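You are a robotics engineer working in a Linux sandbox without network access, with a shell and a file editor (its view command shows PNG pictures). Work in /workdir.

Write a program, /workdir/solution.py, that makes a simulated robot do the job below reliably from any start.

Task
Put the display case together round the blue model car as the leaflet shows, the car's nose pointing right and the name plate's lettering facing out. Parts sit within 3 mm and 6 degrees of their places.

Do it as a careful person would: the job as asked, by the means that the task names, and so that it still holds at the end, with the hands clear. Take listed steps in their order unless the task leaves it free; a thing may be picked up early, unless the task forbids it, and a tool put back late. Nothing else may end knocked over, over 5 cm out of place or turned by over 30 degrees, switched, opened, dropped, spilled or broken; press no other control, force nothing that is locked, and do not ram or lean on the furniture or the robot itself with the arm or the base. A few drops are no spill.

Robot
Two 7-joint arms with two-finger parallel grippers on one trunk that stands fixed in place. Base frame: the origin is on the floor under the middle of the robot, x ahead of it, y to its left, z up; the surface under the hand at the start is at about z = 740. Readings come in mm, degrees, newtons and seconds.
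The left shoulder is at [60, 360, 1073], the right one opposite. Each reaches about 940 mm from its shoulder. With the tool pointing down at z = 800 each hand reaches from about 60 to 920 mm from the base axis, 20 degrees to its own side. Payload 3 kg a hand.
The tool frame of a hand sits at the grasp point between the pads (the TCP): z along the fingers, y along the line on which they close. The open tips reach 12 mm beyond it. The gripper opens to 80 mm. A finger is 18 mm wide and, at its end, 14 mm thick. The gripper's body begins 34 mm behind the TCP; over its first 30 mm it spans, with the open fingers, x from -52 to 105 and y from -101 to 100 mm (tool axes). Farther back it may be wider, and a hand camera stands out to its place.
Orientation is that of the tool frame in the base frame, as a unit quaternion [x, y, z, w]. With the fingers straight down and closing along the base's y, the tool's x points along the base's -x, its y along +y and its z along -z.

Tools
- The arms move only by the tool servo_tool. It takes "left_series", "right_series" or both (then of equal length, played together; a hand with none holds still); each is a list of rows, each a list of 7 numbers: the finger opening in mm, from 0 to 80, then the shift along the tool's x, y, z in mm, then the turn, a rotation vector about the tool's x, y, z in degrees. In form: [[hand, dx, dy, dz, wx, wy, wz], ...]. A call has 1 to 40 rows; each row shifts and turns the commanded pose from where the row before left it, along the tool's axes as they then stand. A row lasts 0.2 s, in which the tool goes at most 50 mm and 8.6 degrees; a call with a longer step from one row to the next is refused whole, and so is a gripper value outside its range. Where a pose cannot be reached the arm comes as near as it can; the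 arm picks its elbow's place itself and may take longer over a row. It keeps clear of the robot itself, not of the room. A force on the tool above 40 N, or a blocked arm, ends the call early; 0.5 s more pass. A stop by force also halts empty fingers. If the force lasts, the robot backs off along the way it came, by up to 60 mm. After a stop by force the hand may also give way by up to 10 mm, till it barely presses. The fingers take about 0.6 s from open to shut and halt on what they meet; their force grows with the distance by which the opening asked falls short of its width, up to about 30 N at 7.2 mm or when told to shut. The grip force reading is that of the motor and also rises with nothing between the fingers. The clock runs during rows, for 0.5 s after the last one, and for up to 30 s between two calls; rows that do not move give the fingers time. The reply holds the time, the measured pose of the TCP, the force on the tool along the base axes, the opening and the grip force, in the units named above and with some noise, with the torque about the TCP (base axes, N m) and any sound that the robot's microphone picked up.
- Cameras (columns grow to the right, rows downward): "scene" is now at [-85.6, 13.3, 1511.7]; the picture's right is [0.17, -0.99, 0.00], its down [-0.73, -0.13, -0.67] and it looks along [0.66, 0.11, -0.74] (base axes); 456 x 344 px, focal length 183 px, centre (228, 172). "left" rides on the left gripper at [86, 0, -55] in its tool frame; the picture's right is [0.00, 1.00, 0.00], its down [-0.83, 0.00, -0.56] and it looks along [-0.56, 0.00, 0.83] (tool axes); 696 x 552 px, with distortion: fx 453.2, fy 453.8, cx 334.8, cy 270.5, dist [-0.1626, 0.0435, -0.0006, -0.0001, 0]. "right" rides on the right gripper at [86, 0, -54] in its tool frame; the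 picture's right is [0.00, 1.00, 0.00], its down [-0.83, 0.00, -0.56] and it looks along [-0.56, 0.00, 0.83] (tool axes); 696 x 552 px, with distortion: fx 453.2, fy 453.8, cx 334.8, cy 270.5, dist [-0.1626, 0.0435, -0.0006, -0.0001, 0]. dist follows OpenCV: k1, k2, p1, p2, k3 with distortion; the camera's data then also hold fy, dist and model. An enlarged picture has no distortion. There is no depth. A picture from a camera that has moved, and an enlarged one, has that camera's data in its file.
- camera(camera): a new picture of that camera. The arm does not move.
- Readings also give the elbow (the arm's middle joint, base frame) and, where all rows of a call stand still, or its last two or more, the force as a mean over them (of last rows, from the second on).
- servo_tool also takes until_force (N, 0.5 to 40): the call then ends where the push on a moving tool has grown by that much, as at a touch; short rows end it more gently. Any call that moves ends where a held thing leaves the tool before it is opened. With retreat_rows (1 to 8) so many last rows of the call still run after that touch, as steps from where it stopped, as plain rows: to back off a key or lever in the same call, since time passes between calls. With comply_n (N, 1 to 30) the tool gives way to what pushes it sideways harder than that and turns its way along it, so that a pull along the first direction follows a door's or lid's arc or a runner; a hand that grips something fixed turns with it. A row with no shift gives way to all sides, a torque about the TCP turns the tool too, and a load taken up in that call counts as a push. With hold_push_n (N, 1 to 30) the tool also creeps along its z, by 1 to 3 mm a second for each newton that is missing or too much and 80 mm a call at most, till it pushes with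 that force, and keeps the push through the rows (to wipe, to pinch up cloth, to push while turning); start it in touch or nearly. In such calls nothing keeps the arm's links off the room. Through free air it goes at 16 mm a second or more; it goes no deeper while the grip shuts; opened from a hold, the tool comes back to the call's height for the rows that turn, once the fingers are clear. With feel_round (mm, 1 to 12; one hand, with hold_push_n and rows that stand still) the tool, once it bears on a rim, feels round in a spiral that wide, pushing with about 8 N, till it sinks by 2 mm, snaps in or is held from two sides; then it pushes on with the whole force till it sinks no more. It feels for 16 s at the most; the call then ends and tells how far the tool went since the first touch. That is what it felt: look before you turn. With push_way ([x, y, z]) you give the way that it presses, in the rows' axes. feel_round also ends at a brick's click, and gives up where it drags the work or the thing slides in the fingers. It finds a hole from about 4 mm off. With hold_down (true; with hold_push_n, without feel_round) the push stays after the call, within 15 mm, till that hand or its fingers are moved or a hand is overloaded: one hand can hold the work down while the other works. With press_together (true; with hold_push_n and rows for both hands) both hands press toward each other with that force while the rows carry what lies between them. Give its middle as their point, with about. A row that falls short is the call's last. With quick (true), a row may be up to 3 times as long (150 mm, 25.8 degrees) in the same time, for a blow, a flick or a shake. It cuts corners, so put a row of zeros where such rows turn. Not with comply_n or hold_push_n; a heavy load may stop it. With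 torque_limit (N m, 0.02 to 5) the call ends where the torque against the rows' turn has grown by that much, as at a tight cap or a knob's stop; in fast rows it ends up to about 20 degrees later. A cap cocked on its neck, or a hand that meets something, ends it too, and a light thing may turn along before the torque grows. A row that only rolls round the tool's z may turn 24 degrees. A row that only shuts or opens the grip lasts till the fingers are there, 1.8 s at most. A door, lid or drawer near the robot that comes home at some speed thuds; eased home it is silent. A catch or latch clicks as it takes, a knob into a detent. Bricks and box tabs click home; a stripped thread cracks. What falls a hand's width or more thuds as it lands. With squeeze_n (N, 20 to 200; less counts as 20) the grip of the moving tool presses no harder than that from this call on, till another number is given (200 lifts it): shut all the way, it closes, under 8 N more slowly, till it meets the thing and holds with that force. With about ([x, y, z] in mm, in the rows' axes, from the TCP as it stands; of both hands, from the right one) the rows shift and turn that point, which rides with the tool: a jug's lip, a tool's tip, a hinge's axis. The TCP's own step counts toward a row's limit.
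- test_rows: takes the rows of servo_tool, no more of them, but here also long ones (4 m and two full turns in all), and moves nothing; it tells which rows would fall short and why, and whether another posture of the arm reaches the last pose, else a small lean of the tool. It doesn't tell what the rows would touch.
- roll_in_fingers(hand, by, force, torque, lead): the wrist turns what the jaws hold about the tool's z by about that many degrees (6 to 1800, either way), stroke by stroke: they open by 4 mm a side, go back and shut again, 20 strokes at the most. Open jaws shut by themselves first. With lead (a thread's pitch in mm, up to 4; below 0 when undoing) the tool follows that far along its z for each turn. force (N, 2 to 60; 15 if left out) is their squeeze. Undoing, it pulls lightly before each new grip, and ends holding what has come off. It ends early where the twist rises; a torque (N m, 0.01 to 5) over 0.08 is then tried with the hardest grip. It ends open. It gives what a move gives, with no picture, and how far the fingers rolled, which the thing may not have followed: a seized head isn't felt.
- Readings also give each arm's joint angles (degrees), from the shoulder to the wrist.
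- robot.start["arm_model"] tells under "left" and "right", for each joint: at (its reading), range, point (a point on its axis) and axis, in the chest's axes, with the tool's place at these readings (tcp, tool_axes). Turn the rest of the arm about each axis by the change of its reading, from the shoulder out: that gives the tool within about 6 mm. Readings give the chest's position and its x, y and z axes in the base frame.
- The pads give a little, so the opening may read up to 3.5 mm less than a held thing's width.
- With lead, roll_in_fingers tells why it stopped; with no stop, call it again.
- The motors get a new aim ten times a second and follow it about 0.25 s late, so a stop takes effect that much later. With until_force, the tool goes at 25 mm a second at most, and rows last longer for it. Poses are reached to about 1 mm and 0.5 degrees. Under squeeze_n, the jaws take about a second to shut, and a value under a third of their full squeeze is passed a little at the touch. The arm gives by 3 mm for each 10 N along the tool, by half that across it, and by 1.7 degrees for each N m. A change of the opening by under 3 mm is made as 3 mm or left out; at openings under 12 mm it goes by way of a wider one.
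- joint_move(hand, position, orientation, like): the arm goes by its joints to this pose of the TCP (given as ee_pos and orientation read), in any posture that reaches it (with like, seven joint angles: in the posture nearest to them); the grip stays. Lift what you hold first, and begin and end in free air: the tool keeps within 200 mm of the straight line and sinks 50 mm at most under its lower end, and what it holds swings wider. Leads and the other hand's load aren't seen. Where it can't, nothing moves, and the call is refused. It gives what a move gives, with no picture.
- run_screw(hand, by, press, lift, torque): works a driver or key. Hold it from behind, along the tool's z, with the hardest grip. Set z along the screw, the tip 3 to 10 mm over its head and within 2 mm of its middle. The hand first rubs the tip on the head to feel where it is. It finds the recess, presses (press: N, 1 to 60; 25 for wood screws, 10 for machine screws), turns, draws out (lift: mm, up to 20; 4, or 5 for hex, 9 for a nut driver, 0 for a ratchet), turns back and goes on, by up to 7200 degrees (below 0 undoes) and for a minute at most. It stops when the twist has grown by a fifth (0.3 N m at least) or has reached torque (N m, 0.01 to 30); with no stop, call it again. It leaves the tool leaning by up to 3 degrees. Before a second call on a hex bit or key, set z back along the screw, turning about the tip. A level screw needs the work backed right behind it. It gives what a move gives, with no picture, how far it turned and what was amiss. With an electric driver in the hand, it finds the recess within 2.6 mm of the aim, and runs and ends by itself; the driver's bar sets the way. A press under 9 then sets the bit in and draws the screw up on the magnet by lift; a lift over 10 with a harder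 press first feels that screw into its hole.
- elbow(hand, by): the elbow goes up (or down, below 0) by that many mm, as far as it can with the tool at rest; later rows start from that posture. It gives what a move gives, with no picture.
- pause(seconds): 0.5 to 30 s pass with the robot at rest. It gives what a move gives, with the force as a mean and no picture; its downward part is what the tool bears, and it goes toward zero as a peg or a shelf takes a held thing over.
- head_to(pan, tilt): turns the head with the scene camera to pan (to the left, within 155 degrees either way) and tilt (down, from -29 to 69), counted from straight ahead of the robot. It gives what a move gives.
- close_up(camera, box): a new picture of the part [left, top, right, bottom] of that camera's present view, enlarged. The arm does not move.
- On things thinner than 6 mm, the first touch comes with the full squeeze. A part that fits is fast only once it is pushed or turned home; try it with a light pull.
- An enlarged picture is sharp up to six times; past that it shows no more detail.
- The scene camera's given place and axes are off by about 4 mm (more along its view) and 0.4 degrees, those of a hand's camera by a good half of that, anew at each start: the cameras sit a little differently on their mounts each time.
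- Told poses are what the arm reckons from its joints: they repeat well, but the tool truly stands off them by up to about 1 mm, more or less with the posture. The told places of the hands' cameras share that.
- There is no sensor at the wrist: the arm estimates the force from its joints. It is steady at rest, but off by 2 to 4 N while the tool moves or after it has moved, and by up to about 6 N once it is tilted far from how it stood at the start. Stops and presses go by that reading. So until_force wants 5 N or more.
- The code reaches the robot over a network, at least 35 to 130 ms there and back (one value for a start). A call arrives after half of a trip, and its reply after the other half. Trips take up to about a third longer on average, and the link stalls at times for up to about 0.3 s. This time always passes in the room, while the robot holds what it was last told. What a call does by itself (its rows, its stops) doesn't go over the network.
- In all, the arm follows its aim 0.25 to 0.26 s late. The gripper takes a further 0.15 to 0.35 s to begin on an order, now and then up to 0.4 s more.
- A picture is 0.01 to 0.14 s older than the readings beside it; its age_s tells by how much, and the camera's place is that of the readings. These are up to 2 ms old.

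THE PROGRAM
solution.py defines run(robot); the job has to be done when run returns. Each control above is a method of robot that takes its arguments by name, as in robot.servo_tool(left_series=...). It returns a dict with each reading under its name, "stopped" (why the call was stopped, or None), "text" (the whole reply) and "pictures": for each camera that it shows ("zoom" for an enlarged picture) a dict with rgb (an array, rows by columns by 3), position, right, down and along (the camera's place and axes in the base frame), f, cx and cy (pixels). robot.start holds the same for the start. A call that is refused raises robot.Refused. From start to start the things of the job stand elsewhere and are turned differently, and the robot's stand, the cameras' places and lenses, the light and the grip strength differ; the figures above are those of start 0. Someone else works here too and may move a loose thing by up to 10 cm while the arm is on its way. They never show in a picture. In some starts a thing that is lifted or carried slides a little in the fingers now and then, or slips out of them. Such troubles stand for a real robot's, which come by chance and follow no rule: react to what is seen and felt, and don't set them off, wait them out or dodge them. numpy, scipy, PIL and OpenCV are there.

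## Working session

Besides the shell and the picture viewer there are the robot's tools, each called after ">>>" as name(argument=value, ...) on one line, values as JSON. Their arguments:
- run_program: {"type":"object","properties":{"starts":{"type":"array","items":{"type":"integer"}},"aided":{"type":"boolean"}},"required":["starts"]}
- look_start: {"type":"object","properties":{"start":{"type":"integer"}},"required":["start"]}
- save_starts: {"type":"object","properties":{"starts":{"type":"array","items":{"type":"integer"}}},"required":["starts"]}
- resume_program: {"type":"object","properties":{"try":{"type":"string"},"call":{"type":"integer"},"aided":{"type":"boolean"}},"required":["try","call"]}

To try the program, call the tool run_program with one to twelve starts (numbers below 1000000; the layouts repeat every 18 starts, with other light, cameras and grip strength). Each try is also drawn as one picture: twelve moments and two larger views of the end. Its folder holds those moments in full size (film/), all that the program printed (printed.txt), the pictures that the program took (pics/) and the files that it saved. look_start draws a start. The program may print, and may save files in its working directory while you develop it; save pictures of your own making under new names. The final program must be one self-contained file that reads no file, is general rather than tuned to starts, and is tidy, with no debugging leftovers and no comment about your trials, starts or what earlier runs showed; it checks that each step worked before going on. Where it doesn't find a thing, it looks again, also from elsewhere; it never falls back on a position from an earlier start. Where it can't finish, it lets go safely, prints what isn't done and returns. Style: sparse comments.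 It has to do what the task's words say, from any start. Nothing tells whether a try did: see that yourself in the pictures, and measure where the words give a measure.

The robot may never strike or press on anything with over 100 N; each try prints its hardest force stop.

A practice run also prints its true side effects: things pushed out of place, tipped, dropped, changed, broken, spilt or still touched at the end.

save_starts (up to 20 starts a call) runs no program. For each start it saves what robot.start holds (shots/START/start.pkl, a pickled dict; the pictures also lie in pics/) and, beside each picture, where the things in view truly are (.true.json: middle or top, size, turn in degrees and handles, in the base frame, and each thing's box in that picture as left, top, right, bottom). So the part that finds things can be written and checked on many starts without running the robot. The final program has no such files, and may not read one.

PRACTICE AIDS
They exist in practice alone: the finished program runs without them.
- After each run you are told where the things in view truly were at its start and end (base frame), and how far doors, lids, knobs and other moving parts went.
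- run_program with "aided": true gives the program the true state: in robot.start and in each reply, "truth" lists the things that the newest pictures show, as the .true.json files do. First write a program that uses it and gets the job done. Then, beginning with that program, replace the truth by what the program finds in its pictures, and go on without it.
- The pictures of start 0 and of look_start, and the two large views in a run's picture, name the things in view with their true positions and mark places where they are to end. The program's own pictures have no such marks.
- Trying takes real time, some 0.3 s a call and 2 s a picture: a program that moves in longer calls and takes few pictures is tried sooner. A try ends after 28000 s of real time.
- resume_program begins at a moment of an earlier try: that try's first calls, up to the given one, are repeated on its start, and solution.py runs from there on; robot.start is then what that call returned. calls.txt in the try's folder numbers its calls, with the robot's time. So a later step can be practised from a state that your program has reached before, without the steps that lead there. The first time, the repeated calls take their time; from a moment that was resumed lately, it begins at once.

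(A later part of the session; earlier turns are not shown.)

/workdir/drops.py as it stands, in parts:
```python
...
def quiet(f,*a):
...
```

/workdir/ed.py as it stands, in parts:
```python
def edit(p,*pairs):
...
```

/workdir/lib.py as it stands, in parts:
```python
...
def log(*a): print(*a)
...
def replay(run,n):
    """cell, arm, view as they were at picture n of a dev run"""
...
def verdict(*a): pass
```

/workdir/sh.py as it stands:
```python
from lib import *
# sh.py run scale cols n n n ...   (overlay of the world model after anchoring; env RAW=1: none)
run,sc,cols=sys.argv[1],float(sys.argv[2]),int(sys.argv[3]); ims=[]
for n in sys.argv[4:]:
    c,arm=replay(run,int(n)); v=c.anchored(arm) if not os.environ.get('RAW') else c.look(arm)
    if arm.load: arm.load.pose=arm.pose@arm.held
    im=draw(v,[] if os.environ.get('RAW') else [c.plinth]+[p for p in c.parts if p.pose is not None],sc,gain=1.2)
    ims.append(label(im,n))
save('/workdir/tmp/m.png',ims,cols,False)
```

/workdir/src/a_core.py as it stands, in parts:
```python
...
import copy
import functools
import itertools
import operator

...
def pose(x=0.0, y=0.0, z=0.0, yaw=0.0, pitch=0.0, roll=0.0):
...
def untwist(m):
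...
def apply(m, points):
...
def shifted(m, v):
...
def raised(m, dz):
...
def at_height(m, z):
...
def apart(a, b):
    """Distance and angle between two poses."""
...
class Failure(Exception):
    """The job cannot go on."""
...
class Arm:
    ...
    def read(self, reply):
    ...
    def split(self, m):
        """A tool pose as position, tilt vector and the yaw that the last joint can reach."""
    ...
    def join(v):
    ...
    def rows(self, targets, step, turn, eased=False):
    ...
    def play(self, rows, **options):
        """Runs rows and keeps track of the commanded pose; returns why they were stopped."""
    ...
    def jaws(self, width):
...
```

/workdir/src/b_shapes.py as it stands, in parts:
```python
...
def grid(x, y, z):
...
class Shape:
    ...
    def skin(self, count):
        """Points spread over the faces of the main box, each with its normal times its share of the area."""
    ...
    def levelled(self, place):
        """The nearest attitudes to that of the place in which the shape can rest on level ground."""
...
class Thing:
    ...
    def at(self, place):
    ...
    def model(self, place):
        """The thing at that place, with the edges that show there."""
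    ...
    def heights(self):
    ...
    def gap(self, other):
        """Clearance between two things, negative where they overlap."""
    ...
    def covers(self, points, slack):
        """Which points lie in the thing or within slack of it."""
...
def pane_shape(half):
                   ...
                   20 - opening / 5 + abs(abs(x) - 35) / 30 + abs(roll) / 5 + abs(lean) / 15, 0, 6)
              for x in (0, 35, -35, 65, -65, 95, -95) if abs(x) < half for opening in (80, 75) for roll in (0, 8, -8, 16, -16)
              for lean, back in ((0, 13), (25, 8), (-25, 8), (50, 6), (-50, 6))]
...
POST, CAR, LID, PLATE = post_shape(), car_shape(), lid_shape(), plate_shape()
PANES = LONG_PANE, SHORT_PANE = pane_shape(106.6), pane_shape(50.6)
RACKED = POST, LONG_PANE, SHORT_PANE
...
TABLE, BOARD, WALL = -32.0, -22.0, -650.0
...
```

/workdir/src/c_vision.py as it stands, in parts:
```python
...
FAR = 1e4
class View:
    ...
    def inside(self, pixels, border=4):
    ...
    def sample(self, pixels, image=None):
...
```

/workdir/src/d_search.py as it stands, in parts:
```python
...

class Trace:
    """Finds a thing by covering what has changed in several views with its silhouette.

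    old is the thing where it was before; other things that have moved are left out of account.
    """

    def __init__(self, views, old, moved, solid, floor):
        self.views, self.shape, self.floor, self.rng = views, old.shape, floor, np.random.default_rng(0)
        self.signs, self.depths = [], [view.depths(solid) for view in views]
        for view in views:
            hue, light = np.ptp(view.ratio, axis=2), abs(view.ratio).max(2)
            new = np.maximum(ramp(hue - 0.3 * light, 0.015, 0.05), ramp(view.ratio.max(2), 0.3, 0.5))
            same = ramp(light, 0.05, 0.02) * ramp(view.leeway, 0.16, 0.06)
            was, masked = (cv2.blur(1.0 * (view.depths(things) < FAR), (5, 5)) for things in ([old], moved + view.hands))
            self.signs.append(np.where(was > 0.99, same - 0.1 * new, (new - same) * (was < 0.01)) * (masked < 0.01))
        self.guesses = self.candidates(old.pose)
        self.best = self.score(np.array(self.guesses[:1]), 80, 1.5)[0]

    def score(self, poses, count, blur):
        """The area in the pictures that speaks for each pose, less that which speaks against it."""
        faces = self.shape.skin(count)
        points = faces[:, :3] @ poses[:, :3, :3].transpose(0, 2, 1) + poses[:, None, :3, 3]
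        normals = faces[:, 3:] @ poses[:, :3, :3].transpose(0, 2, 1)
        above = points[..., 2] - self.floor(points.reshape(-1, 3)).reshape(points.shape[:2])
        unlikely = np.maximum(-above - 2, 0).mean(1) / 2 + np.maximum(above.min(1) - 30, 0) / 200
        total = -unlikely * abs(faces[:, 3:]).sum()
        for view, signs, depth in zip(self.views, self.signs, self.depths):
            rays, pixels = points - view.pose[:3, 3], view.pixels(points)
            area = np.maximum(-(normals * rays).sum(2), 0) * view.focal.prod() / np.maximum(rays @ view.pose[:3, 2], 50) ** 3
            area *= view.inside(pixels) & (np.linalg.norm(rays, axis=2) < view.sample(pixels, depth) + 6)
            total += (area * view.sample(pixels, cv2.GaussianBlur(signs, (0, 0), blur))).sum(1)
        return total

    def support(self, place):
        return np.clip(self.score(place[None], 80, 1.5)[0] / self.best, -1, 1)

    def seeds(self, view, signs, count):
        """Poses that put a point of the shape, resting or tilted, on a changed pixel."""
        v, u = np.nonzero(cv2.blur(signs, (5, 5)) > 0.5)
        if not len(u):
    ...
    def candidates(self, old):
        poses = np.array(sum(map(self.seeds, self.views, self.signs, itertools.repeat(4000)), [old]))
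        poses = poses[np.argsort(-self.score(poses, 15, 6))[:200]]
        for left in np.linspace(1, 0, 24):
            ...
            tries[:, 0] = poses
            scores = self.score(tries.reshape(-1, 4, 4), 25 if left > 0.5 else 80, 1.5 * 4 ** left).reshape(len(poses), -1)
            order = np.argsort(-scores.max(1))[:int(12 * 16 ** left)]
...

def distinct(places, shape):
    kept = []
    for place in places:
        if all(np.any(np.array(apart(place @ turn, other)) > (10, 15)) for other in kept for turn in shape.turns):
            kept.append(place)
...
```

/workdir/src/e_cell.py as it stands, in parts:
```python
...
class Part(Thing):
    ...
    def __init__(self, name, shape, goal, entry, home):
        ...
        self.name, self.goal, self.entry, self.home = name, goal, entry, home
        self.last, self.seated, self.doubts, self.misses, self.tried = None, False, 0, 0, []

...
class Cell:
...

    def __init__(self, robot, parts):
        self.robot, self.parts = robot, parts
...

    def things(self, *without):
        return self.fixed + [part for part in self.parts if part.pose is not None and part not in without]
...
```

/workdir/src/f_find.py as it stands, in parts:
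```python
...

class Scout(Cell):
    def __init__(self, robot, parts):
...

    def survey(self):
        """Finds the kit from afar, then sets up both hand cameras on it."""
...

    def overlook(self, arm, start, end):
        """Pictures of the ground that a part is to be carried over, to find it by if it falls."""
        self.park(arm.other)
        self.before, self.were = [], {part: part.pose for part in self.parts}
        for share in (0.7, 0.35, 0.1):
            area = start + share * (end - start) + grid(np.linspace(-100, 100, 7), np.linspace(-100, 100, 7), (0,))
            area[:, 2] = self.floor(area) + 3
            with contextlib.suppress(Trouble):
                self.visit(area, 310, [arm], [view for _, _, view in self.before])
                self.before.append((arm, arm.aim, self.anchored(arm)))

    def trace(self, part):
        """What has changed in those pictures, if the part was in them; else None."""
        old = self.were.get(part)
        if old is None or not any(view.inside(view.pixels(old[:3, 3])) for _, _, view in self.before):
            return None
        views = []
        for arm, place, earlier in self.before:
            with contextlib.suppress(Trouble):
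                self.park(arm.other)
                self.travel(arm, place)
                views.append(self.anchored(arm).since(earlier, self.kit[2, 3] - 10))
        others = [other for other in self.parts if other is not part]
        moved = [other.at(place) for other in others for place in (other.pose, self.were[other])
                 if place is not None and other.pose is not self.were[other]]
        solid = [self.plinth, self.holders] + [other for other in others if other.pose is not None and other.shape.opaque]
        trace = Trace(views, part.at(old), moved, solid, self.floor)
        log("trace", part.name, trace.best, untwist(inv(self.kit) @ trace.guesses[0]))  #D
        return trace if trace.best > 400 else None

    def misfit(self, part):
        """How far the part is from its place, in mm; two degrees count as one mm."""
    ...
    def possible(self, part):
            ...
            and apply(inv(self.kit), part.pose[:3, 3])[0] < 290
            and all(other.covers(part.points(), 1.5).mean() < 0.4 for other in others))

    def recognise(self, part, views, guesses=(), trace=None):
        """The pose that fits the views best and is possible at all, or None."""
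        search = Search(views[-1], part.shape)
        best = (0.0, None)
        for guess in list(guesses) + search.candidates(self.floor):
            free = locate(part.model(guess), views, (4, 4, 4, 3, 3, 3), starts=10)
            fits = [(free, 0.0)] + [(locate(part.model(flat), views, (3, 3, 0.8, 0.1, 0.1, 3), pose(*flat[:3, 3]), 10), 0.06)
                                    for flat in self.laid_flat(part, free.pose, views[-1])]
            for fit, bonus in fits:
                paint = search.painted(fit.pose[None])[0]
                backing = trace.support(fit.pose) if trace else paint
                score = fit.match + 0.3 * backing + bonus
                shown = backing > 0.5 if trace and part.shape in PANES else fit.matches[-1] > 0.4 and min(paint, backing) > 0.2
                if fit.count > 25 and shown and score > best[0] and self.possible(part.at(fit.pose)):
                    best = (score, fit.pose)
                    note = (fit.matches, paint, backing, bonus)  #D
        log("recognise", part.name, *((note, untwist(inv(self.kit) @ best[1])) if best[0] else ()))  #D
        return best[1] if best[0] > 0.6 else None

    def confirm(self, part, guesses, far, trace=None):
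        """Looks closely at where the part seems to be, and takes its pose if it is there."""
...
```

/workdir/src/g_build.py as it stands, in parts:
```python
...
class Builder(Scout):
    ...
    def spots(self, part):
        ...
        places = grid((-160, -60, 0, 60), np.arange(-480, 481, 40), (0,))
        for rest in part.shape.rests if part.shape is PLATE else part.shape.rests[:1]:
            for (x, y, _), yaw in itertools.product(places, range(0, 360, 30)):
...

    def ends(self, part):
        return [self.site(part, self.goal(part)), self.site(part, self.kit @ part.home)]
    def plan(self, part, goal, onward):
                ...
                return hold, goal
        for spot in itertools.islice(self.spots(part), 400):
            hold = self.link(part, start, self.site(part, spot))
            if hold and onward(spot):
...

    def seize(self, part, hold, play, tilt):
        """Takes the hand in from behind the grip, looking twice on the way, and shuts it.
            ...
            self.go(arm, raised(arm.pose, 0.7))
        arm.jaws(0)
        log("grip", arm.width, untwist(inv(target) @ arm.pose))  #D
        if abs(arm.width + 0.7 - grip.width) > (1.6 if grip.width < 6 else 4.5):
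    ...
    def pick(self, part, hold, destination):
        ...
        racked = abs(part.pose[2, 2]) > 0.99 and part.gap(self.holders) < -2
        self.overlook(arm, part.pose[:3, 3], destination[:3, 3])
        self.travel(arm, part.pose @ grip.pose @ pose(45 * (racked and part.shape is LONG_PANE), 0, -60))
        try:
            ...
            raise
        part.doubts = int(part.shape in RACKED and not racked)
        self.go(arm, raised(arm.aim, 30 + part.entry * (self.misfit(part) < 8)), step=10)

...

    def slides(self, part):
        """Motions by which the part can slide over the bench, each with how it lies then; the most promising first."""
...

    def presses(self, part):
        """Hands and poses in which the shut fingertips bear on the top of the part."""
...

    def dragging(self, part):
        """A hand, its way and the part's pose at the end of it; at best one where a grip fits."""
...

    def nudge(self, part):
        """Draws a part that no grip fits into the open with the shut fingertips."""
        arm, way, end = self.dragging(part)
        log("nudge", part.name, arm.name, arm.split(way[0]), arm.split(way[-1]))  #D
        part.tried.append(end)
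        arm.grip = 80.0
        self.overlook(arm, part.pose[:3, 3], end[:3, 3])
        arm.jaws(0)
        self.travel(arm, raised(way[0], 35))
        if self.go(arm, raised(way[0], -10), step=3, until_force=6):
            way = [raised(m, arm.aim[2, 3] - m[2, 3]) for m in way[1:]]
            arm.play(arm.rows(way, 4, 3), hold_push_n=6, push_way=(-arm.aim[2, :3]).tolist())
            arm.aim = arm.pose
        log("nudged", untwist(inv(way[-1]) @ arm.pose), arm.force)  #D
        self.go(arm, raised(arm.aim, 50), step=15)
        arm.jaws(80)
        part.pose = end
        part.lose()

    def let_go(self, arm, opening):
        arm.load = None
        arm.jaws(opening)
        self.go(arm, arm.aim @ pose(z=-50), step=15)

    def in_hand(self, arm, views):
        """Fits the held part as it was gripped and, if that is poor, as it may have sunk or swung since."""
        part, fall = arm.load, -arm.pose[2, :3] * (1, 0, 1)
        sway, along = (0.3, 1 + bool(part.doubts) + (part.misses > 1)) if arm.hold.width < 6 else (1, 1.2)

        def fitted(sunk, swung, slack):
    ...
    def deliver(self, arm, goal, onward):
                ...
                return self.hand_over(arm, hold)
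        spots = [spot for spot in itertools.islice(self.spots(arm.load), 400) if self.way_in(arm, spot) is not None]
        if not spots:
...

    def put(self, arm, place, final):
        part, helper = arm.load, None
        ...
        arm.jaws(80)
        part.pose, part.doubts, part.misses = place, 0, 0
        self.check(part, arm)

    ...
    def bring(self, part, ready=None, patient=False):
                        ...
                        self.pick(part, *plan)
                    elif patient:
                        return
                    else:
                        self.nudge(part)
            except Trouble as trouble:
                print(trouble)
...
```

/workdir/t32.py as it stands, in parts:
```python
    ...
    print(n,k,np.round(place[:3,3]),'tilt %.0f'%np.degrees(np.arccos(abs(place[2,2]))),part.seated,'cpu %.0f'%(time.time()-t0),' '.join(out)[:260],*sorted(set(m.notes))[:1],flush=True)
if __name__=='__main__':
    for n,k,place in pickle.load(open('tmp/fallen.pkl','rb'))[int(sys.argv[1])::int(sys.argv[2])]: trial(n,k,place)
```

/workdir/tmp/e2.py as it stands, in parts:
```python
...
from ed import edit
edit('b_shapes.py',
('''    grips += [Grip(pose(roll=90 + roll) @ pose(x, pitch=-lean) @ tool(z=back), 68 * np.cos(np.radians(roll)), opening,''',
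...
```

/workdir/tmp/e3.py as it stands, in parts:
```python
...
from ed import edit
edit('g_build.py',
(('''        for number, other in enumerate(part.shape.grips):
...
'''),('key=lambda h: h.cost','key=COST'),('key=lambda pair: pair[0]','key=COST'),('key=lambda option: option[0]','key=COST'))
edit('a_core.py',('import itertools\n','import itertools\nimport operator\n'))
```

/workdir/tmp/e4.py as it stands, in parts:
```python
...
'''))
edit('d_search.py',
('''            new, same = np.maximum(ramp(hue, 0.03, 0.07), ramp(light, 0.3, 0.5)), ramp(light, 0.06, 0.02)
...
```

View /workdir/tmp/m.png

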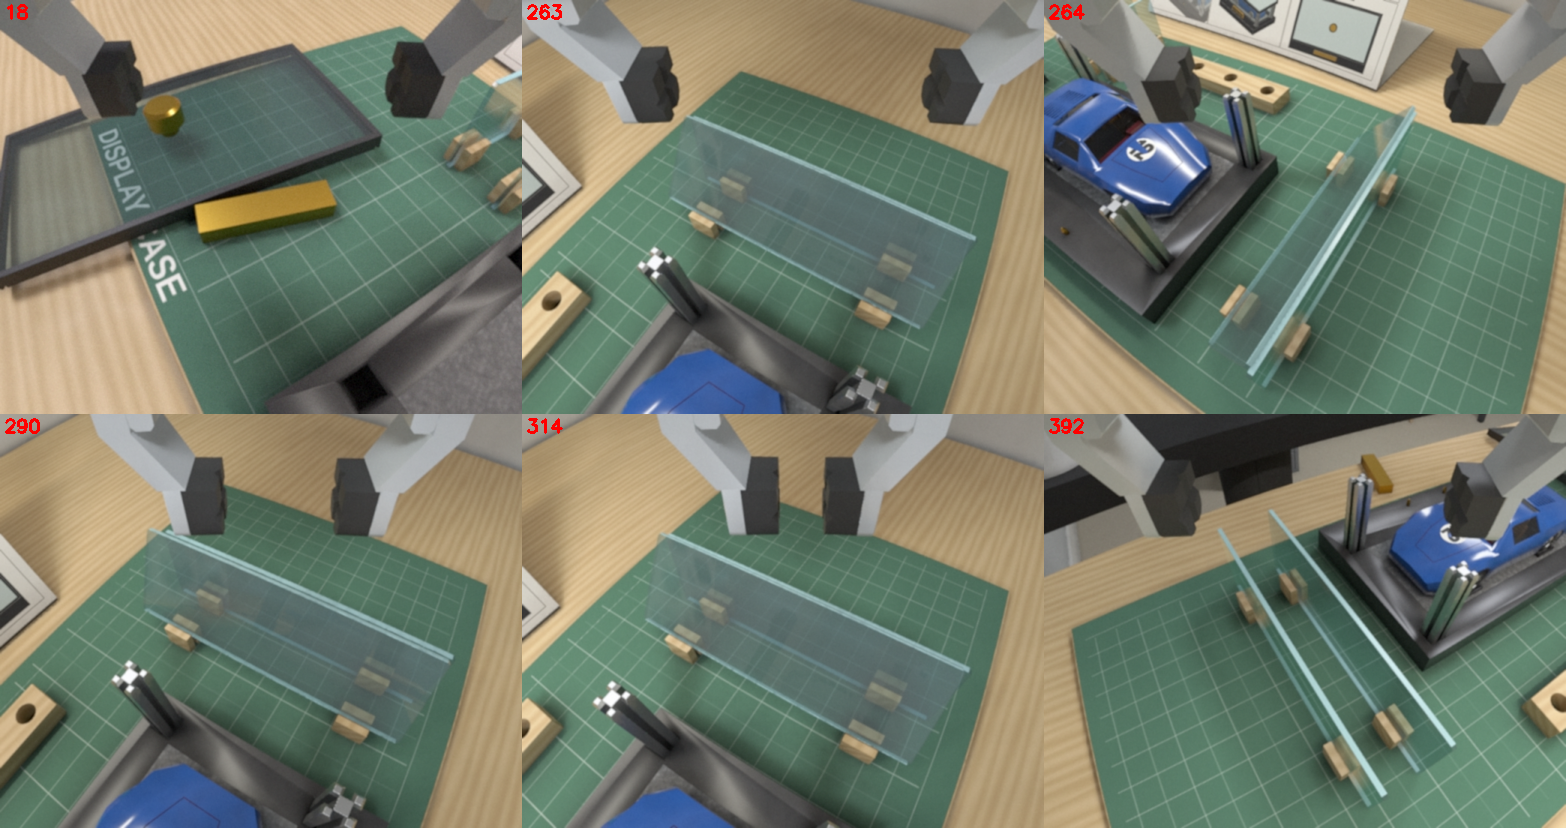

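```bash
cd /workdir; python3 sh.py 034_start10 0.75 3 161 187 191 197 221 237; grep -E "trace|recognise" runs/034_start8/log.txt | awk '$1>2170 && $1<2520' | cut -c1-150; python3 - <<'EOF'
import glob,json,numpy as np
for n in range(18):
    T={}
    for f in glob.glob(f'/workdir/shots/{n}/**/*.true.json',recursive=True):
        d=json.load(open(f)); d=d if isinstance(d,list) else d.get('things',d)
        for t in d: T[t['name']]=t
    k=np.array(T['case plinth']['centre']); l=T.get('display case leaflet')
    if l: print(n,(np.array(l['centre'])-k)[:2],l['size'],l['yaw'],end=' | ')
EOF
```

```text
anchor left 283 0.7021359707416355 [ 0.55  1.12 -0.86 -0.1   0.24 -0.06] [0.45 0.33 0.35]
anchor right 378 0.6778676757405588 [-0.9  -1.18 -0.24  0.15  0.13  0.09] [0.08 0.2  0.28]
anchor right 148 0.7094959158206899 [ 0.16 -2.09 -0.88  0.    0.12  0.08] [0.24 0.71 0.85]
anchor right 523 0.6377706077572743 [ 0.68 -1.2  -0.64  0.08  0.18 -0.01] [0.13 0.18 0.27]
anchor right 262 0.5707963205173394 [ 3.18 -0.97 -1.   -0.08  0.04 -0.03] [0.52 0.33 0.39]
anchor right 330 0.5476745524777916 [ 0.87 -0.49 -1.01 -0.04  0.07 -0.05] [0.45 0.8  0.71]
2175 #263 recognise long pane
2181 #264 recognise long pane ([0.5 0.5 0.5 0.35 0.62 0.4 ] 0.50 0.72 0.00) [ 35.88 -194.09 22.33 44.74 -0.1 0.09]
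2234 #272 trace long pane 81744.15 [ 34.16 -194.62 20.01 51.6 -0.77 0.41]
2242 #273 recognise long pane ([0.13 0.14 0.02 0.35] 0.01 0.80 0.00) [ 34.91 -189.4 26.49 50.5 0.31 -0.06]
2248 #274 recognise long pane ([0.03 0.09 0.01 0.5 0.43] 0.37 0.50 0.06) [ 41.83 -212.23 -19.95 90.02 0.03 0.06]
2252 #275 recognise long pane ([0.07 0.17 0.04 0.28 0.47 0.38] 0.44 0.91 0.00) [ 38.38 -192.15 19.24 47.38 0.4 -0.11]
2258 #276 recognise long pane ([0.76] 0.83 0.83 0.00) [ 39.35 -194.98 20.1 41.04 -1.62 -0.46]
2264 #277 recognise long pane ([0.7 0.54] 0.81 0.81 0.00) [ 37.07 -197.02 21.05 40.82 -0.08 -0.15]
2318 #285 trace long pane 24732.77 [291.83 135.5 36.37 95.33 11.86 60.98]
2327 #286 recognise long pane
2339 #287 recognise long pane
2345 #288 recognise long pane
2350 #289 recognise long pane ([0.58] 0.65 0.65 0.00) [ 36.18 -195.24 21.03 37.47 1.28 0.31]
2356 #290 recognise long pane ([0.45 0.6 ] 0.54 0.54 0.06) [ 101.11 -294.36 -19.92 90.02 -0.01 0.06]
2407 #298 trace long pane 73540.53 [ 102.64 -297.93 -21.22 89.99 -0.36 -0.34]
2415 #299 recognise long pane ([0.01 0.02 0.02 0.56] 0.00 0.96 0.06) [ 101.02 -291.91 -19.54 90. -0.19 -0.19]
2421 #300 recognise long pane ([0.09 0.02 0.04 0.38 0.67] 0.01 0.77 0.06) [ 99.21 -301.61 -20.13 90. -0.17 -0.16]
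2427 #301 recognise long pane ([0.09 0.03 0.03 0.41 0.65 0.47] 0.00 0.78 0.06) [ 100.45 -302.38 -19.67 90. -0.14 -0.08]
2472 #309 trace long pane 28027.63 [251.49 -42.79 91.59 100.39 -42.16 48.73]
2483 #310 recognise long pane ([0.18 0.01 0.15 0.11] 0.04 0.91 0.00) [253.6 -38.34 75.02 -53.38 74.21 117.9 ]
2488 #311 recognise long pane ([0.18 0.01 0.17 0.09 0.16] 0.00 0.86 0.00) [255.45 -37.8 75.71 -53.46 74.7 119.82]
2494 #312 recognise long pane ([0.2 0.03 0.03 0.08 0.13 0.05] 0.01 0.85 0.00) [252.97 -37.53 73.01 -52.36 74.83 121.46]
2500 #313 recognise long pane ([0.85] 0.90 0.90 0.00) [ 32.23 -215.25 11.64 3.05 -0.97 -0.8 ]
2507 #314 recognise long pane ([0.83 0.62] 0.86 0.86 0.00) [ 32.71 -216.44 11.7 2.64 0.19 0.08]
6 [350. -50.] [420.0, 193.0, 265.0] -88.0 | 7 [369.  53.] [420.0, 193.0, 265.0] -101.0 | 8 [354.  55.] [420.0, 193.0, 265.0] -94.0 | 9 [359. 127.] [420.0, 193.0, 265.0] -83.0 | 11 [363. -61.] [420.0, 193.0, 265.0] -89.0 | 12 [365. -53.] [420.0, 193.0, 265.0] -96.0 | 14 [334. -87.] [420.0, 193.0, 265.0] -92.0 | 16 [360.  82.] [420.0, 193.0, 265.0] -87.0 | 
```

View /workdir/tmp/m.png

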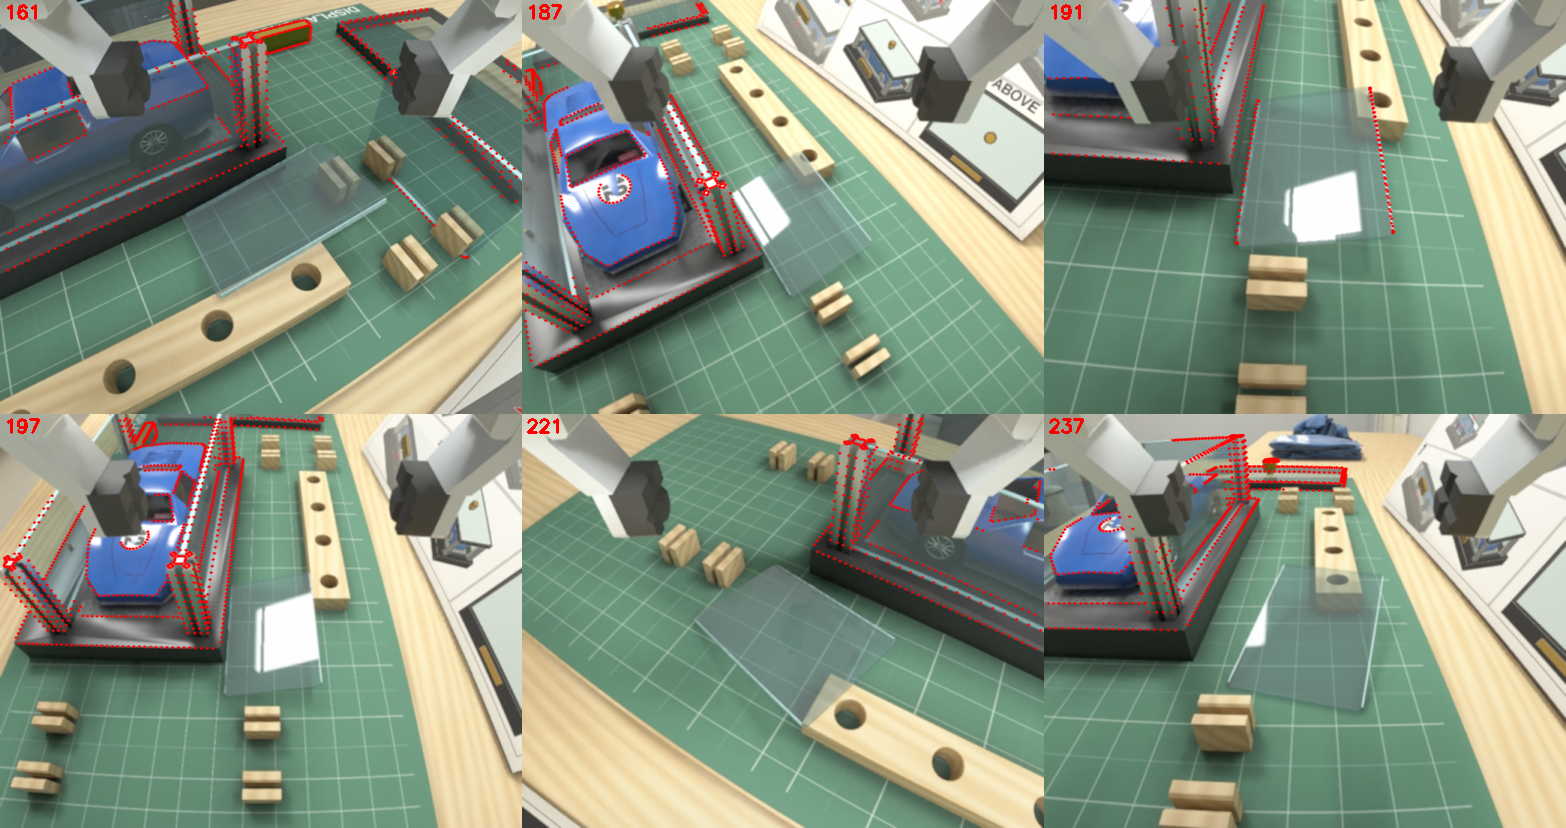

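```bash
cd /workdir; cat > tmp/e1.py <<'EOF'
from ed import edit
edit('a_core.py',('import functools\n','import functools\nimport heapq\n'))
edit('g_build.py',
(('    def slides(self, part):','    def presses(self'),'''    def escape(self, part, feasible):
        """The shortest way for the part to slide to where it lies level and a grip fits.

        It is a list of motions, each with the part's pose after it; the first steps have to be feasible.
        """
        others = [thing for thing in self.things(part) if thing is not self.bench]
        tight = np.minimum([part.gap(thing) for thing in others], 0) - 2
        far = max(235, apply(inv(self.kit), part.points())[:, 0].max() + 5)
        moves = [(x, y, 0) for x in (-1, 0, 1) for y in (-1, 0, 1) if x or y] + [(0, 0, 1), (0, 0, -1)]
        queue, seen, tested = [(0.0, (0, 0, 0), 0, np.inf, [])], set(), [part.pose]
        while queue and len(seen) < 8000:
            cost, cell, _, ground, way = heapq.heappop(queue)
            if cell in seen:
                continue
            seen.add(cell)
            motion = pose(*part.pose[:3, 3] + np.multiply(cell, (12, 12, 0)), 15 * cell[2]) @ pose(*-part.pose[:3, 3])
            end = part.at(self.settled(part, motion @ part.pose))
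            floor, x = self.floor(end.points()), apply(inv(self.kit), end.points())[:, 0]
            free = min(end.at(raised(end.pose, 4)).gap(thing) for thing in others)
            if free > 1 and floor.max() <= ground and end.pose[2, 3] < part.pose[2, 3] + 6:
                ground = floor.max()
            else:
                end.pose = motion @ part.pose
                if ground < np.inf or np.any([end.gap(thing) for thing in others] < tight):
                    continue
            way = way + [(motion, end.pose)]
            if way[1:] and (x.min() < -212 or x.max() > far or len(way) < 5 and not feasible(way)):
                continue
            if free > 12 and not np.ptp(floor) and all(max(apart(end.pose, place)) > 25 for place in tested):
                site = self.site(part, end.pose, False)
                if self.link(part, site, site):
                    return way
                tested.append(end.pose)
            toll = 1 + (free < 4) + (x.mean() > 170)
            for move in moves:
                length = np.linalg.norm(np.multiply(move, (1, 1, 1.5)))
                heapq.heappush(queue, (cost + toll * length, tuple(np.add(cell, move).tolist()), len(seen), ground, way))
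        raise Failure(f"no way to take hold of the {part.name}")

'''),
(('    def dragging(self, part):','    def let_go(self'),'''    def nudge(self, part):
        """Draws a part that no grip fits toward the open with the shut fingertips."""
        def steps(press, way):
            arm, place = press
            places = (raised(motion @ place, min(0, end[2, 3] - part.pose[2, 3])) for motion, end in way)
            return len(list(itertools.takewhile(lambda m: self.allowed(arm, m) and self.room(arm, m, 0, part) > 1, places)))

        presses = list(self.presses(part))
        slide = self.escape(part, lambda way: any(steps(press, way) == len(way) for press in presses))
        arm, place = max(presses, key=lambda press: steps(press, slide))
        slide = slide[:steps((arm, place), slide)]
        way, end = [motion @ place for motion, _ in slide], slide[-1][1]
        log("nudge", part.name, arm.name, arm.split(way[0]), arm.split(way[-1]))  #D
        arm.grip = 80.0
        if sum(self.in_picture(earlier, end) for earlier in part.before) < 3:
            part.before += self.overlook(arm, end, part.pose)
        arm.jaws(0)
        self.travel(arm, raised(place, 35))
        if self.go(arm, raised(place, -10), step=3, until_force=6):
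            way = [at_height(m, arm.aim[2, 3]) for m in way[1:]]
            arm.play(arm.rows(way, 4.5, 3), hold_push_n=6, push_way=(-arm.aim[2, :3]).tolist())
            arm.aim = arm.pose
        log("nudged", untwist(inv(way[-1]) @ arm.pose), arm.force)  #D
        self.go(arm, raised(arm.aim, 50), step=15)
        arm.jaws(80)
        part.pose = end
        part.lose()

'''),
(('''        for spot in itertools.islice(self.spots(part), 400):
            hold = self.link''','    def seize'),'''        spot = self.stopover(part, lambda spot: self.link(part, start, self.site(part, spot)), onward)
        return None if spot is None else (self.link(part, start, self.site(part, spot)), spot)

'''),
('''    def ends(self, part):''','''    def stopover(self, part, reachable, onward):
        """A spot in reach from which the part can go on, else one where it has not been yet, else None."""
        fresh = []
        for spot in itertools.islice(filter(reachable, itertools.islice(self.spots(part), 2000)), 150):
            if onward(self.settled(part, spot)):
                return spot
            if all(np.any(np.array(apart(spot, place)) > (70, 50)) for place in part.tried + [part.pose]):
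                fresh.append(spot)
        return fresh[0] if fresh else None

    def ends(self, part):'''),
(('''        spots = [spot for spot in itertools.islice(self.spots(arm.load), 400)''','    def put('),'''        spot = self.stopover(arm.load, lambda spot: self.way_in(arm, spot) is not None, onward)
        if spot is None:
            raise Failure(f"the {arm.load.name} cannot be set down as it is held")
        return self.put(arm, self.way_in(arm, spot), False)

'''),
('''        for rest in part.shape.rests if part.shape is PLATE else part.shape.rests[:1]:''',
'''        rests = part.shape.rests + [pose(roll=roll) for roll in (17, -17, 110, -110)]
        for rest in rests if part.shape is PLATE else rests[:1]:'''),
('''        part.pose, part.doubts, part.misses = place, 0, 0
''','''        part.pose, part.doubts, part.misses = place if final or part.shape in RACKED else self.settled(part, place), 0, 0
'''),
('''        self.overlook(arm, part.pose[:3, 3], destination[:3, 3])
''','''        pictures = self.overlook(arm, part.pose, destination)
        part.before += pictures
'''),
('''        part.doubts = int(part.shape in RACKED and not racked)
''','''        part.tried.append(hold.place)
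        part.before, part.doubts = pictures, int(part.shape in RACKED and not racked)
'''),
('''        arm.jaws(0)
        log("grip"''','''        arm.jaws(grip.width - 9 if grip.sink else 0)
        log("grip"'''),
('''                    elif patient:
                        return
                    else:
''','''                    elif patient:
                        return
                    else:
                        troubles["nudged"] += 0.5
'''))
edit('e_cell.py',('self.last, self.seated, self.doubts, self.misses, self.tried = None, False, 0, 0, []','self.last, self.seated, self.doubts, self.misses, self.tried, self.before = None, False, 0, 0, [], []'),
('''    def things(self, *without):''','''    def settled(self, part, place):
        """How the part would lie level on the bench under that place."""
        level = part.at(shifted(next(part.shape.levelled(place), pose()), place[:3, 3]))
        return raised(level.pose, self.floor(level.points()).max() - level.heights()[0])

    def things(self, *without):'''))
edit('b_shapes.py',('for roll in (0, 8, -8, 16, -16)','for roll in (0, 8, -8)'))
edit('f_find.py',
(('    def __init__(self, robot, parts):','    def survey'),''),
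('''class Scout(Cell):''','''Earlier = collections.namedtuple("Earlier", "arm place view poses")


class Scout(Cell):'''),
(('    def overlook(self','    def misfit'),'''    def overlook(self, arm, start, end):
        """Pictures of the ground that a part is to be carried over, to find it by if it falls."""
        self.park(arm.other)
        pictures, span = [], np.linspace(-100, 100, 7)
        for share in (0.7, 0.35, 0.1):
            area = (start + share * (end - start))[:3, 3] + grid(span, span, (0,))
            area[:, 2] = self.floor(area) + 3
            with contextlib.suppress(Trouble):
                self.visit(area, 310, [arm], [earlier.view for earlier in pictures])
                pictures.append(Earlier(arm, arm.aim, self.anchored(arm), {part: part.pose for part in self.parts}))
        return pictures

    def in_picture(self, earlier, place):
        return earlier.view.inside(earlier.view.pixels(at_height(place, self.kit[2, 3])[:3, 3]), 70)

    def trace(self, part):
        """What has changed since the pictures that were taken before the part was handled, or None."""
        views, others = [], [other for other in self.parts if other is not part]
        for arm, place, earlier, poses in sorted(part.before, key=lambda e: not self.in_picture(e, part.last))[:3]:
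            with contextlib.suppress(Trouble):
                self.park(arm.other)
                self.travel(arm, place)
                view = self.anchored(arm).since(earlier, self.kit[2, 3] - 10)
                view.old = part.at(poses[part])
                view.moved = [other.at(m) for other in others for m in (other.pose, poses[other])
                              if m is not None and other.pose is not poses[other]]
                views.append(view)
        solid = [self.plinth, self.holders] + [other for other in others if other.pose is not None and other.shape.opaque]
        return Trace(views, solid, self.floor) if views else None

'''),
('all(other.covers(part.points(), 1.5).mean() < 0.4 for other in others)','all(other.covers(part.points(), 4 if other.shape in PANES else 1.5).mean() < 0.6 for other in others)'),
(('    def recognise(self','    def confirm'),'''    def recognise(self, part, views, guesses=(), trace=None):
        """The pose that fits the views best and is possible at all, or None."""
        search = Search(views[-1], part.shape)
        best = (0.0, None)
        for guess in list(guesses) + search.candidates(self.floor):
            free = locate(part.model(guess), views, (4, 4, 4, 3, 3, 3), starts=10)
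            fits = [(free, 0.0)] + [(locate(part.model(flat), views, (3, 3, 0.8, 0.1, 0.1, 3), pose(*flat[:3, 3]), 10), 0.06)
                                    for flat in self.laid_flat(part, free.pose, views[-1])]
            for fit, bonus in fits:
                paint, change = search.painted(fit.pose[None])[0], trace.support(fit.pose) if trace else 0
                score = fit.match + 0.15 * paint + 0.4 * change + bonus
                shown = (fit.matches[-1] > 0.4 and paint > 0.2 and change > -0.15
                         or part.shape in PANES and fit.match > 0.3 and change > 0.3)
                if fit.count > 25 and shown and score > best[0] and self.possible(part.at(fit.pose)):
                    best = (score, fit.pose)
                    note = (fit.matches, paint, change, bonus)  #D
        log("recognise", part.name, *((note, untwist(inv(self.kit) @ best[1])) if best[0] else ()))  #D
        return best[1] if best[0] > 0.55 else None

'''))
edit('d_search.py',
(('class Trace:','    def seeds(self, view'),'''class Trace:
    """Finds a thing by covering what has changed in several views with its silhouette.

    Each view tells where the thing was before and which others have moved since; these are left out of account.
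    """

    def __init__(self, views, solid, floor):
        self.views, self.shape, self.floor, self.rng = views, views[0].old.shape, floor, np.random.default_rng(0)
        self.signs, self.depths = [], [view.depths(solid) for view in views]
        for view in views:
            hue, light = np.ptp(view.ratio, axis=2), abs(view.ratio).max(2)
            new = np.maximum(ramp(hue - 0.3 * light, 0.015, 0.05), ramp(view.ratio.max(2), 0.3, 0.5))
            same = ramp(light, 0.05, 0.02) * ramp(view.leeway, 0.16, 0.06)
            was, masked = (cv2.blur(1.0 * (view.depths(things) < FAR), (5, 5)) for things in ([view.old], view.moved + view.hands))
            self.signs.append(np.where(was > 0.99, same - 0.1 * new, (new - same) * (was < 0.01)) * (masked < 0.01))
        self.guesses = self.candidates(views[0].old.pose)

    def score(self, poses, count, blur):
        """The area in the pictures that speaks for each pose less that which speaks against it, and all its area."""
        faces = self.shape.skin(count)
        points = faces[:, :3] @ poses[:, :3, :3].transpose(0, 2, 1) + poses[:, None, :3, 3]
        normals = faces[:, 3:] @ poses[:, :3, :3].transpose(0, 2, 1)
        above = points[..., 2] - self.floor(points.reshape(-1, 3)).reshape(points.shape[:2])
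        unlikely = np.maximum(-above - 2, 0).mean(1) / 2 + np.maximum(above.min(1) - 30, 0) / 200
        total, whole = -unlikely * abs(faces[:, 3:]).sum(), 0
        for view, signs, depth in zip(self.views, self.signs, self.depths):
            rays, pixels = points - view.pose[:3, 3], view.pixels(points)
            area = np.maximum(-(normals * rays).sum(2), 0) * view.focal.prod() / np.maximum(rays @ view.pose[:3, 2], 50) ** 3
            area *= view.inside(pixels) & (np.linalg.norm(rays, axis=2) < view.sample(pixels, depth) + 6)
            total += (area * view.sample(pixels, cv2.GaussianBlur(signs, (0, 0), blur))).sum(1)
            whole += area.sum(1)
        return total, whole

    def support(self, place):
        """From 1 where the pictures bear the place out to -1 where they rule it out."""
        total, whole = self.score(place[None], 80, 1.5)
        return max(total[0] / (whole[0] + 300), -1)

'''),
('poses = poses[np.argsort(-self.score(poses, 15, 6))[:200]]','poses = poses[np.argsort(-self.score(poses, 15, 6)[0])[:200]]'),
('1.5 * 4 ** left).reshape','1.5 * 4 ** left)[0].reshape'))
EOF
PYTHONPATH=. python3 tmp/e1.py
cat > t35.py <<'EOF'
# offline: replay finds of a run: trace support at the accepted pose and at the best guesses
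from drops import *
import re
def finds(run):
    L=[l.split() for l in open(f'/workdir/runs/{run}/log.txt')]
    for i,w in enumerate(L):
        if w[2:3]==['trace']:
            n=int(w[1][1:]); j=max(k for k in range(i) if L[k][2:3]==['plan']); m=int(L[j][1][1:])
            if 'INJECT' in sum(L[j:i],[]) and not any(x[2:3]==['trace'] for x in L[j:i]): yield ' '.join(w[3:5]),m+1,n-2
def setup(run,r0,a0):
    pairs=[]
    for r,a in zip(range(r0,r0+3),range(a0,a0+3)):
        c0,arm=replay(run,r); b=c0.look(arm); b.pose=quiet(c0.anchored,arm).pose; c,arm=replay(run,a); v=quiet(c.anchored,arm).since(b,c.kit[2,3]-10)
        k=[i for i,p in enumerate(c.parts) if p.pose is None][0]; v.old=c0.parts[k]; v.moved=[]; pairs.append(v)
    return c,c.parts[k],Trace(pairs,[c.plinth,c.holders]+[p for p in c.parts if p.pose is not None and p.shape.opaque],c.floor)
if __name__=='__main__':
  for run in sys.argv[1:]:
    for name,r0,a0 in finds(run):
        c,part,tr=setup(run,r0,a0)
        print(run[4:],part.name,a0,*['%s %.2f'%((inv(c.kit)@g)[:3,3].round().astype(int),tr.support(g)) for g in tr.guesses[:2]],'phantom %.2f'%tr.support(c.kit@pose(101,-294,-20,roll=90)),flush=True)
EOF
(timeout 550 python3 t35.py 034_start8 > tmp/a0.txt 2>&1 & timeout 550 python3 t35.py 034_start10 034_start12 > tmp/a1.txt 2>&1; wait); cat tmp/a0.txt tmp/a1.txt
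```

```text
start8 name plate 14 [-31 210 -12] 0.95 [-31 210 -12] 0.95 phantom -1.00
start8 corner post 134 [94 99 21] 0.47 [ 94 103  20] 0.44 phantom -1.00
start8 corner post 154 [165  73   4] 0.65 phantom -1.00
start8 corner post 164 [114 -84  21] 0.36 phantom -1.00
start8 corner post 184 [158 -10  22] 0.22 phantom -1.00
start8 car 241 [  12 -374    6] 0.32 [  12 -374    6] 0.32 phantom -1.00
start8 long pane 259 [  36 -198   27] 0.59 [  36 -216   18] 0.64 phantom -0.66
Traceback (most recent call last):
ValueError: not enough values to unpack (expected 2, got 0)

During handling of the above exception, another exception occurred:

Traceback (most recent call last):
  File "/workdir/t35.py", line 19, in <module>
    c,part,tr=setup(run,r0,a0)
              ~~~~~^^^^^^^^^^^
  File "/workdir/t35.py", line 15, in setup
    return c,c.parts[k],Trace(pairs,[c.plinth,c.holders]+[p for p in c.parts if p.pose is not None and p.shape.opaque],c.floor)
                        ~~~~~^^^^^^^^^^^^^^^^^^^^^^^^^^^^^^^^^^^^^^^^^^^^^^^^^^^^^^^^^^^^^^^^^^^^^^^^^^^^^^^^^^^^^^^^^^^^^^^^^^
  File "/workdir/src/d_search.py", line 148, in __init__
    was, masked = (cv2.blur(1.0 * (view.depths(things) < FAR), (5, 5)) for things in ([view.old], view.moved + view.hands))
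    ^^^^^^^^^^^
  File "/workdir/src/d_search.py", line 148, in <genexpr>
    was, masked = (cv2.blur(1.0 * (view.depths(things) < FAR), (5, 5)) for things in ([view.old], view.moved + view.hands))
                                   ~~~~~~~~~~~^^^^^^^^
  File "/workdir/src/c_vision.py", line 73, in depths
    depth = np.minimum(depth, thing.pierced(self.pose[:3, 3], rays, boxes))
                              ~~~~~~~~~~~~~^^^^^^^^^^^^^^^^^^^^^^^^^^^^^^^
  File "/workdir/src/b_shapes.py", line 133, in pierced
    m = inv(self.pose)
numpy.linalg.LinAlgError: 0-dimensional array given. Array must be at least two-dimensional
start10 corner post 21 [158  90  21] 0.25 phantom -1.00
start10 corner post 39 [119  41   6] 0.59 phantom -1.00
start10 corner post 59 [158 -60  21] 0.35 phantom -1.00
start10 corner post 79 [157 -10  21] 0.22 phantom -1.00
start10 car 99 [  36 -304    6] 0.47 [  37 -304    5] 0.46 phantom -1.00
start10 long pane 117 [  33 -176   13] 0.59 phantom -0.82
start10 long pane 137 [  32 -216   14] 0.66 phantom -0.77
start10 short pane 157 [114  94   0] 0.78 phantom -0.81
start10 lid 246 [ 59 250  -1] 0.56 [ 53 259  11] 0.52 phantom -1.00
start10 name plate 264 [-64 205 -10] 0.40 [-64 205 -10] 0.39 phantom -0.62
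start12 corner post 14 [157  90  21] 0.33 phantom -1.00
start12 corner post 32 [235  39 -17] 0.65 phantom -1.00
start12 corner post 42 [158 -60  21] 0.29 phantom -0.88
start12 corner post 60 [158 -10  21] 0.24 phantom -1.00
```

```bash
cd /workdir; cat > tmp/e1.py <<'EOF'
from ed import edit
edit('g_build.py',('''        part.before += pictures
''',''))
edit('f_find.py',(('    def confirm(self',None),'''    def confirm(self, part, guesses, trace, far=None):
        """Looks closely at where the part seems to be, and takes its pose once two looks in a row agree."""
        views, last = ([far], guesses[0]) if far else ([], None)
        for _ in range(4):
            arm = self.visit(part.at(guesses[0]).points(), max(190, 2 * part.shape.radius), unlike=views, part=part)
            views.append(self.anchored(arm))
            changes = trace.views if part.shape in PANES and not far else []
            place = self.recognise(part, changes + views[-2:], guesses, trace)
            if place is None and (far or len(views) > 2):
                break
            agreed = place is not None and last is not None and len(distinct([place, last], part.shape, (20, 25))) < 2
            guesses, last = (guesses, last) if place is None else ([place], place)
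            if agreed and part.shape is PLATE:
                ways = [place @ turn for turn in LONG_PANE.turns]
                evidence = np.array([plate_evidence(views[bool(far):], way) for way in ways])
                place, agreed = ways[evidence.argmax()], np.diff(np.sort(evidence))[-1] >= 1
                log("evidence", evidence)  #D
            if agreed:
                part.pose = place
                verdict(self, part)  #D
                return True
        return False

    def find(self, part):
        """Looks for what has changed, then where the part was last, then over the whole bench."""
        trace = self.trace(part)
        for guess in trace.guesses[:2] if trace else ():
            log("trace", part.name, trace.support(guess), untwist(inv(self.kit) @ guess))  #D
            rolls = (0, 30, 60) if part.shape is POST else (0,)
            with contextlib.suppress(Trouble):
                if trace.support(guess) > 0.1 and self.confirm(part, [guess @ pose(yaw=roll) for roll in rolls], trace):
                    return
        last = apply(inv(self.kit), part.last[:3, 3]) if part.last is not None else part.home[:3, 3]
        tiles = sorted(grid((-110, 70), np.arange(-500, 501, 200), (0,)), key=lambda p: np.linalg.norm(p - last))
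        guesses, far = [place for place in [part.last] + part.tried[-1:] if place is not None], []
        for i, (x, y, _) in enumerate([last, last] + tiles + tiles):
            area = apply(self.kit, grid(x + np.linspace(-110, 110, 5), y + np.linspace(-110, 110, 5), (BOARD,)))
            # The second time round, the earlier pictures are no longer trusted.
            trace = trace if i < 2 + len(tiles) else None
            with contextlib.suppress(Trouble):
                far = [self.anchored(self.visit(area, 340, unlike=far if i == 1 or i > 13 else ()))]
                place = self.recognise(part, far, guesses, trace)
                if place is not None and self.confirm(part, [place], trace, far[0]):
                    return
        raise Failure(f"the {part.name} was not found")
'''))
edit('d_search.py',('def distinct(places, shape):','def distinct(places, shape, limits=(10, 15)):'),('other)) > (10, 15))','other)) > limits)'),
('''    kept = []
    for place in places:
        if all(np.any(np.array(apart(place @ turn, other)) > limits) for other in kept for turn in shape.turns):''',
'''    kept, turns = [], LONG_PANE.turns if shape is PLATE else shape.turns
    for place in places:
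        if all(np.any(np.array(apart(place @ turn, other)) > limits) for other in kept for turn in turns):'''))
EOF
PYTHONPATH=. python3 tmp/e1.py
cat > t36.py <<'EOF'
from t32 import *
C=[(10,7,pose(116,98,-4,90,0,75)),(10,8,pose(141,-108,-9,80,10,90)),(12,1,pose(233,39,-21,-83,98)),(10,0,pose(200,118,-15,-21,90)),(8,10,pose(-31,211,-16,20,0,90)),(8,10,pose(-31,211,-16,20,0,-90)),
 (8,10,pose(-150,60,-23,20,0,180)),(8,1,pose(167,73,1,95,90)),(2,2,pose(205,-30,-21,90,90)),(14,6,pose(112,-10,-3,90,0,75))]
F=pickle.load(open('tmp/fallen.pkl','rb')); C+=[F[i] for i in (4,6,8,9,12)]
if __name__=='__main__':
  for i in map(int,sys.argv[1:]): print(i,end=': '); trial(*C[i])
EOF
python3 - <<'EOF'
s=open('/workdir/t32.py').read()
s=s.replace("    try:\n        for pat","    try:\n        if k==10:\n            for p in c.parts[:10]: p.pose,p.seated=true[id(p)],False\n            c.bring(part,functools.partial(c.handy,part))\n            for p in c.parts[:10]: p.pose,p.seated=c.goal(p),True\n        for pat")
open('/workdir/t32.py','w').write(s)
EOF
(timeout 570 python3 t36.py 0 2 4 6 8 10 12 14 > tmp/a0.txt 2>&1 & timeout 570 python3 t36.py 1 3 5 7 9 11 13 > tmp/a1.txt 2>&1; wait); cat tmp/a0.txt tmp/a1.txt | cut -c1-260
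```

```text
0: 10 7 [116.  98.  -4.] tilt 75 False cpu 18 pane:L0 NUDGE(44,194) pane:L-90(c4.0 w68) !the grip on the short pane failed pane:L90(c4.0 w68) !the grip on the short pane failed NUDGE(8,194) pane:L-90(c5.2 w68) !the grip on the short pane failed NUDGE(-28,194) 
2: 12 1 [233.  39. -21.] tilt 82 False cpu 2 post:R90 post:L0/22 STOP no way to take hold of the corner post
4: 8 10 [-31. 211. -16.] tilt 90 True cpu 35 NUDGE(-43,187) plate:R-70/23e(c3.6 w76) via(-160,160,120) plate:L-150/23e(c4.1 w76)
6: 8 10 [-150.   60.  -23.] tilt 0 True cpu 233 plate:R20 via(-160,80,90) plate:R180/38e(c3.6 w76) via(-160,80,-90) plate:R180e(c4.1 w76) via(-160,80,-90) plate:L-0/30e(c4.1 w76)
8: 2 2 [205. -30. -21.] tilt 90 False cpu 1 post:L0/22 STOP no way to take hold of the corner post
10: 2 0 [121.  84.  -3.] tilt 77 True cpu 11 post:L0/22 post:L0/30 post:L0/22 NUDGE(109,72) post:L97/12(c6.2 w14) via(-160,0,-153) post:L-90/15(c3.4 w14)
12: 3 5 [ 61. -54.  24.] tilt 52 False cpu 5 pane:R-0 pane:R40/39(c7.7 w68) !the grip on the long pane failed pane:R31/50(c9.3 w68) !the grip on the long pane failed STOP no way to take hold of the long pane
14: 7 0 [174. 125. -14.] tilt 89 False cpu 3 post:L-90 post:L-90 post:L-0 STOP no way to take hold of the corner post
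1: 10 8 [ 141. -108.   -9.] tilt 90 False cpu 17 pane:R80/15(c5.7 w68) !the grip on the short pane failed pane:R-100/40(c7.3 w68) !the grip on the short pane failed pane:R80/15(c5.7 w68) !the grip on the short pane failed pane:R-100/40(c7.3 w68) !the grip on t
3: 10 0 [200. 118. -15.] tilt 90 False cpu 3 post:L-90 post:L-90/22 post:L0/22 STOP no way to take hold of the corner post
5: 8 10 [-31. 211. -16.] tilt 90 True cpu 9 NUDGE(-43,187) plate:L-70/15e(c4.1 w76) via(-160,80,-90) plate:L-0/30e(c4.1 w76) left test short [ 339.   95.  906.    0.  -75.    0. -180.]
7: 8 1 [167.  73.   1.] tilt 90 True cpu 11 post:R90 post:L0/22 NUDGE(119,25) post:L-85/12(c6.2 w14) HANDOVER c0.0
9: 14 6 [112. -10.  -3.] tilt 75 False cpu 16 NUDGE(112,-70) pane:R90/25(c7.7 w68) !the grip on the long pane failed pane:R-90/25(c7.7 w68) !the grip on the long pane failed pane:R90/8(c7.6 w66) !the grip on the long pane failed pane:R-90/50(c9.3 w68) !the gri
11: 2 2 [ 133. -124.  -15.] tilt 90 True cpu 27 post:L0/22 NUDGE(133,-100) NUDGE(133,-148) NUDGE(133,-124) NUDGE(121,-88) post:L108/40(c5.3 w14) via(-160,-280,-153) post:L-90/30(c2.9 w14)
13: 3 6 [-122.  -15.  -17.] tilt 78 False cpu 24 NUDGE(-158,-63) pane:L-89(c7.0 w68) !the grip on the long pane failed pane:R91(c7.0 w68) !the grip on the long pane failed NUDGE(-170,-87) pane:R91(c6.0 w68) !the grip on the long pane failed pane:L-89(c5.0 w68)
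```

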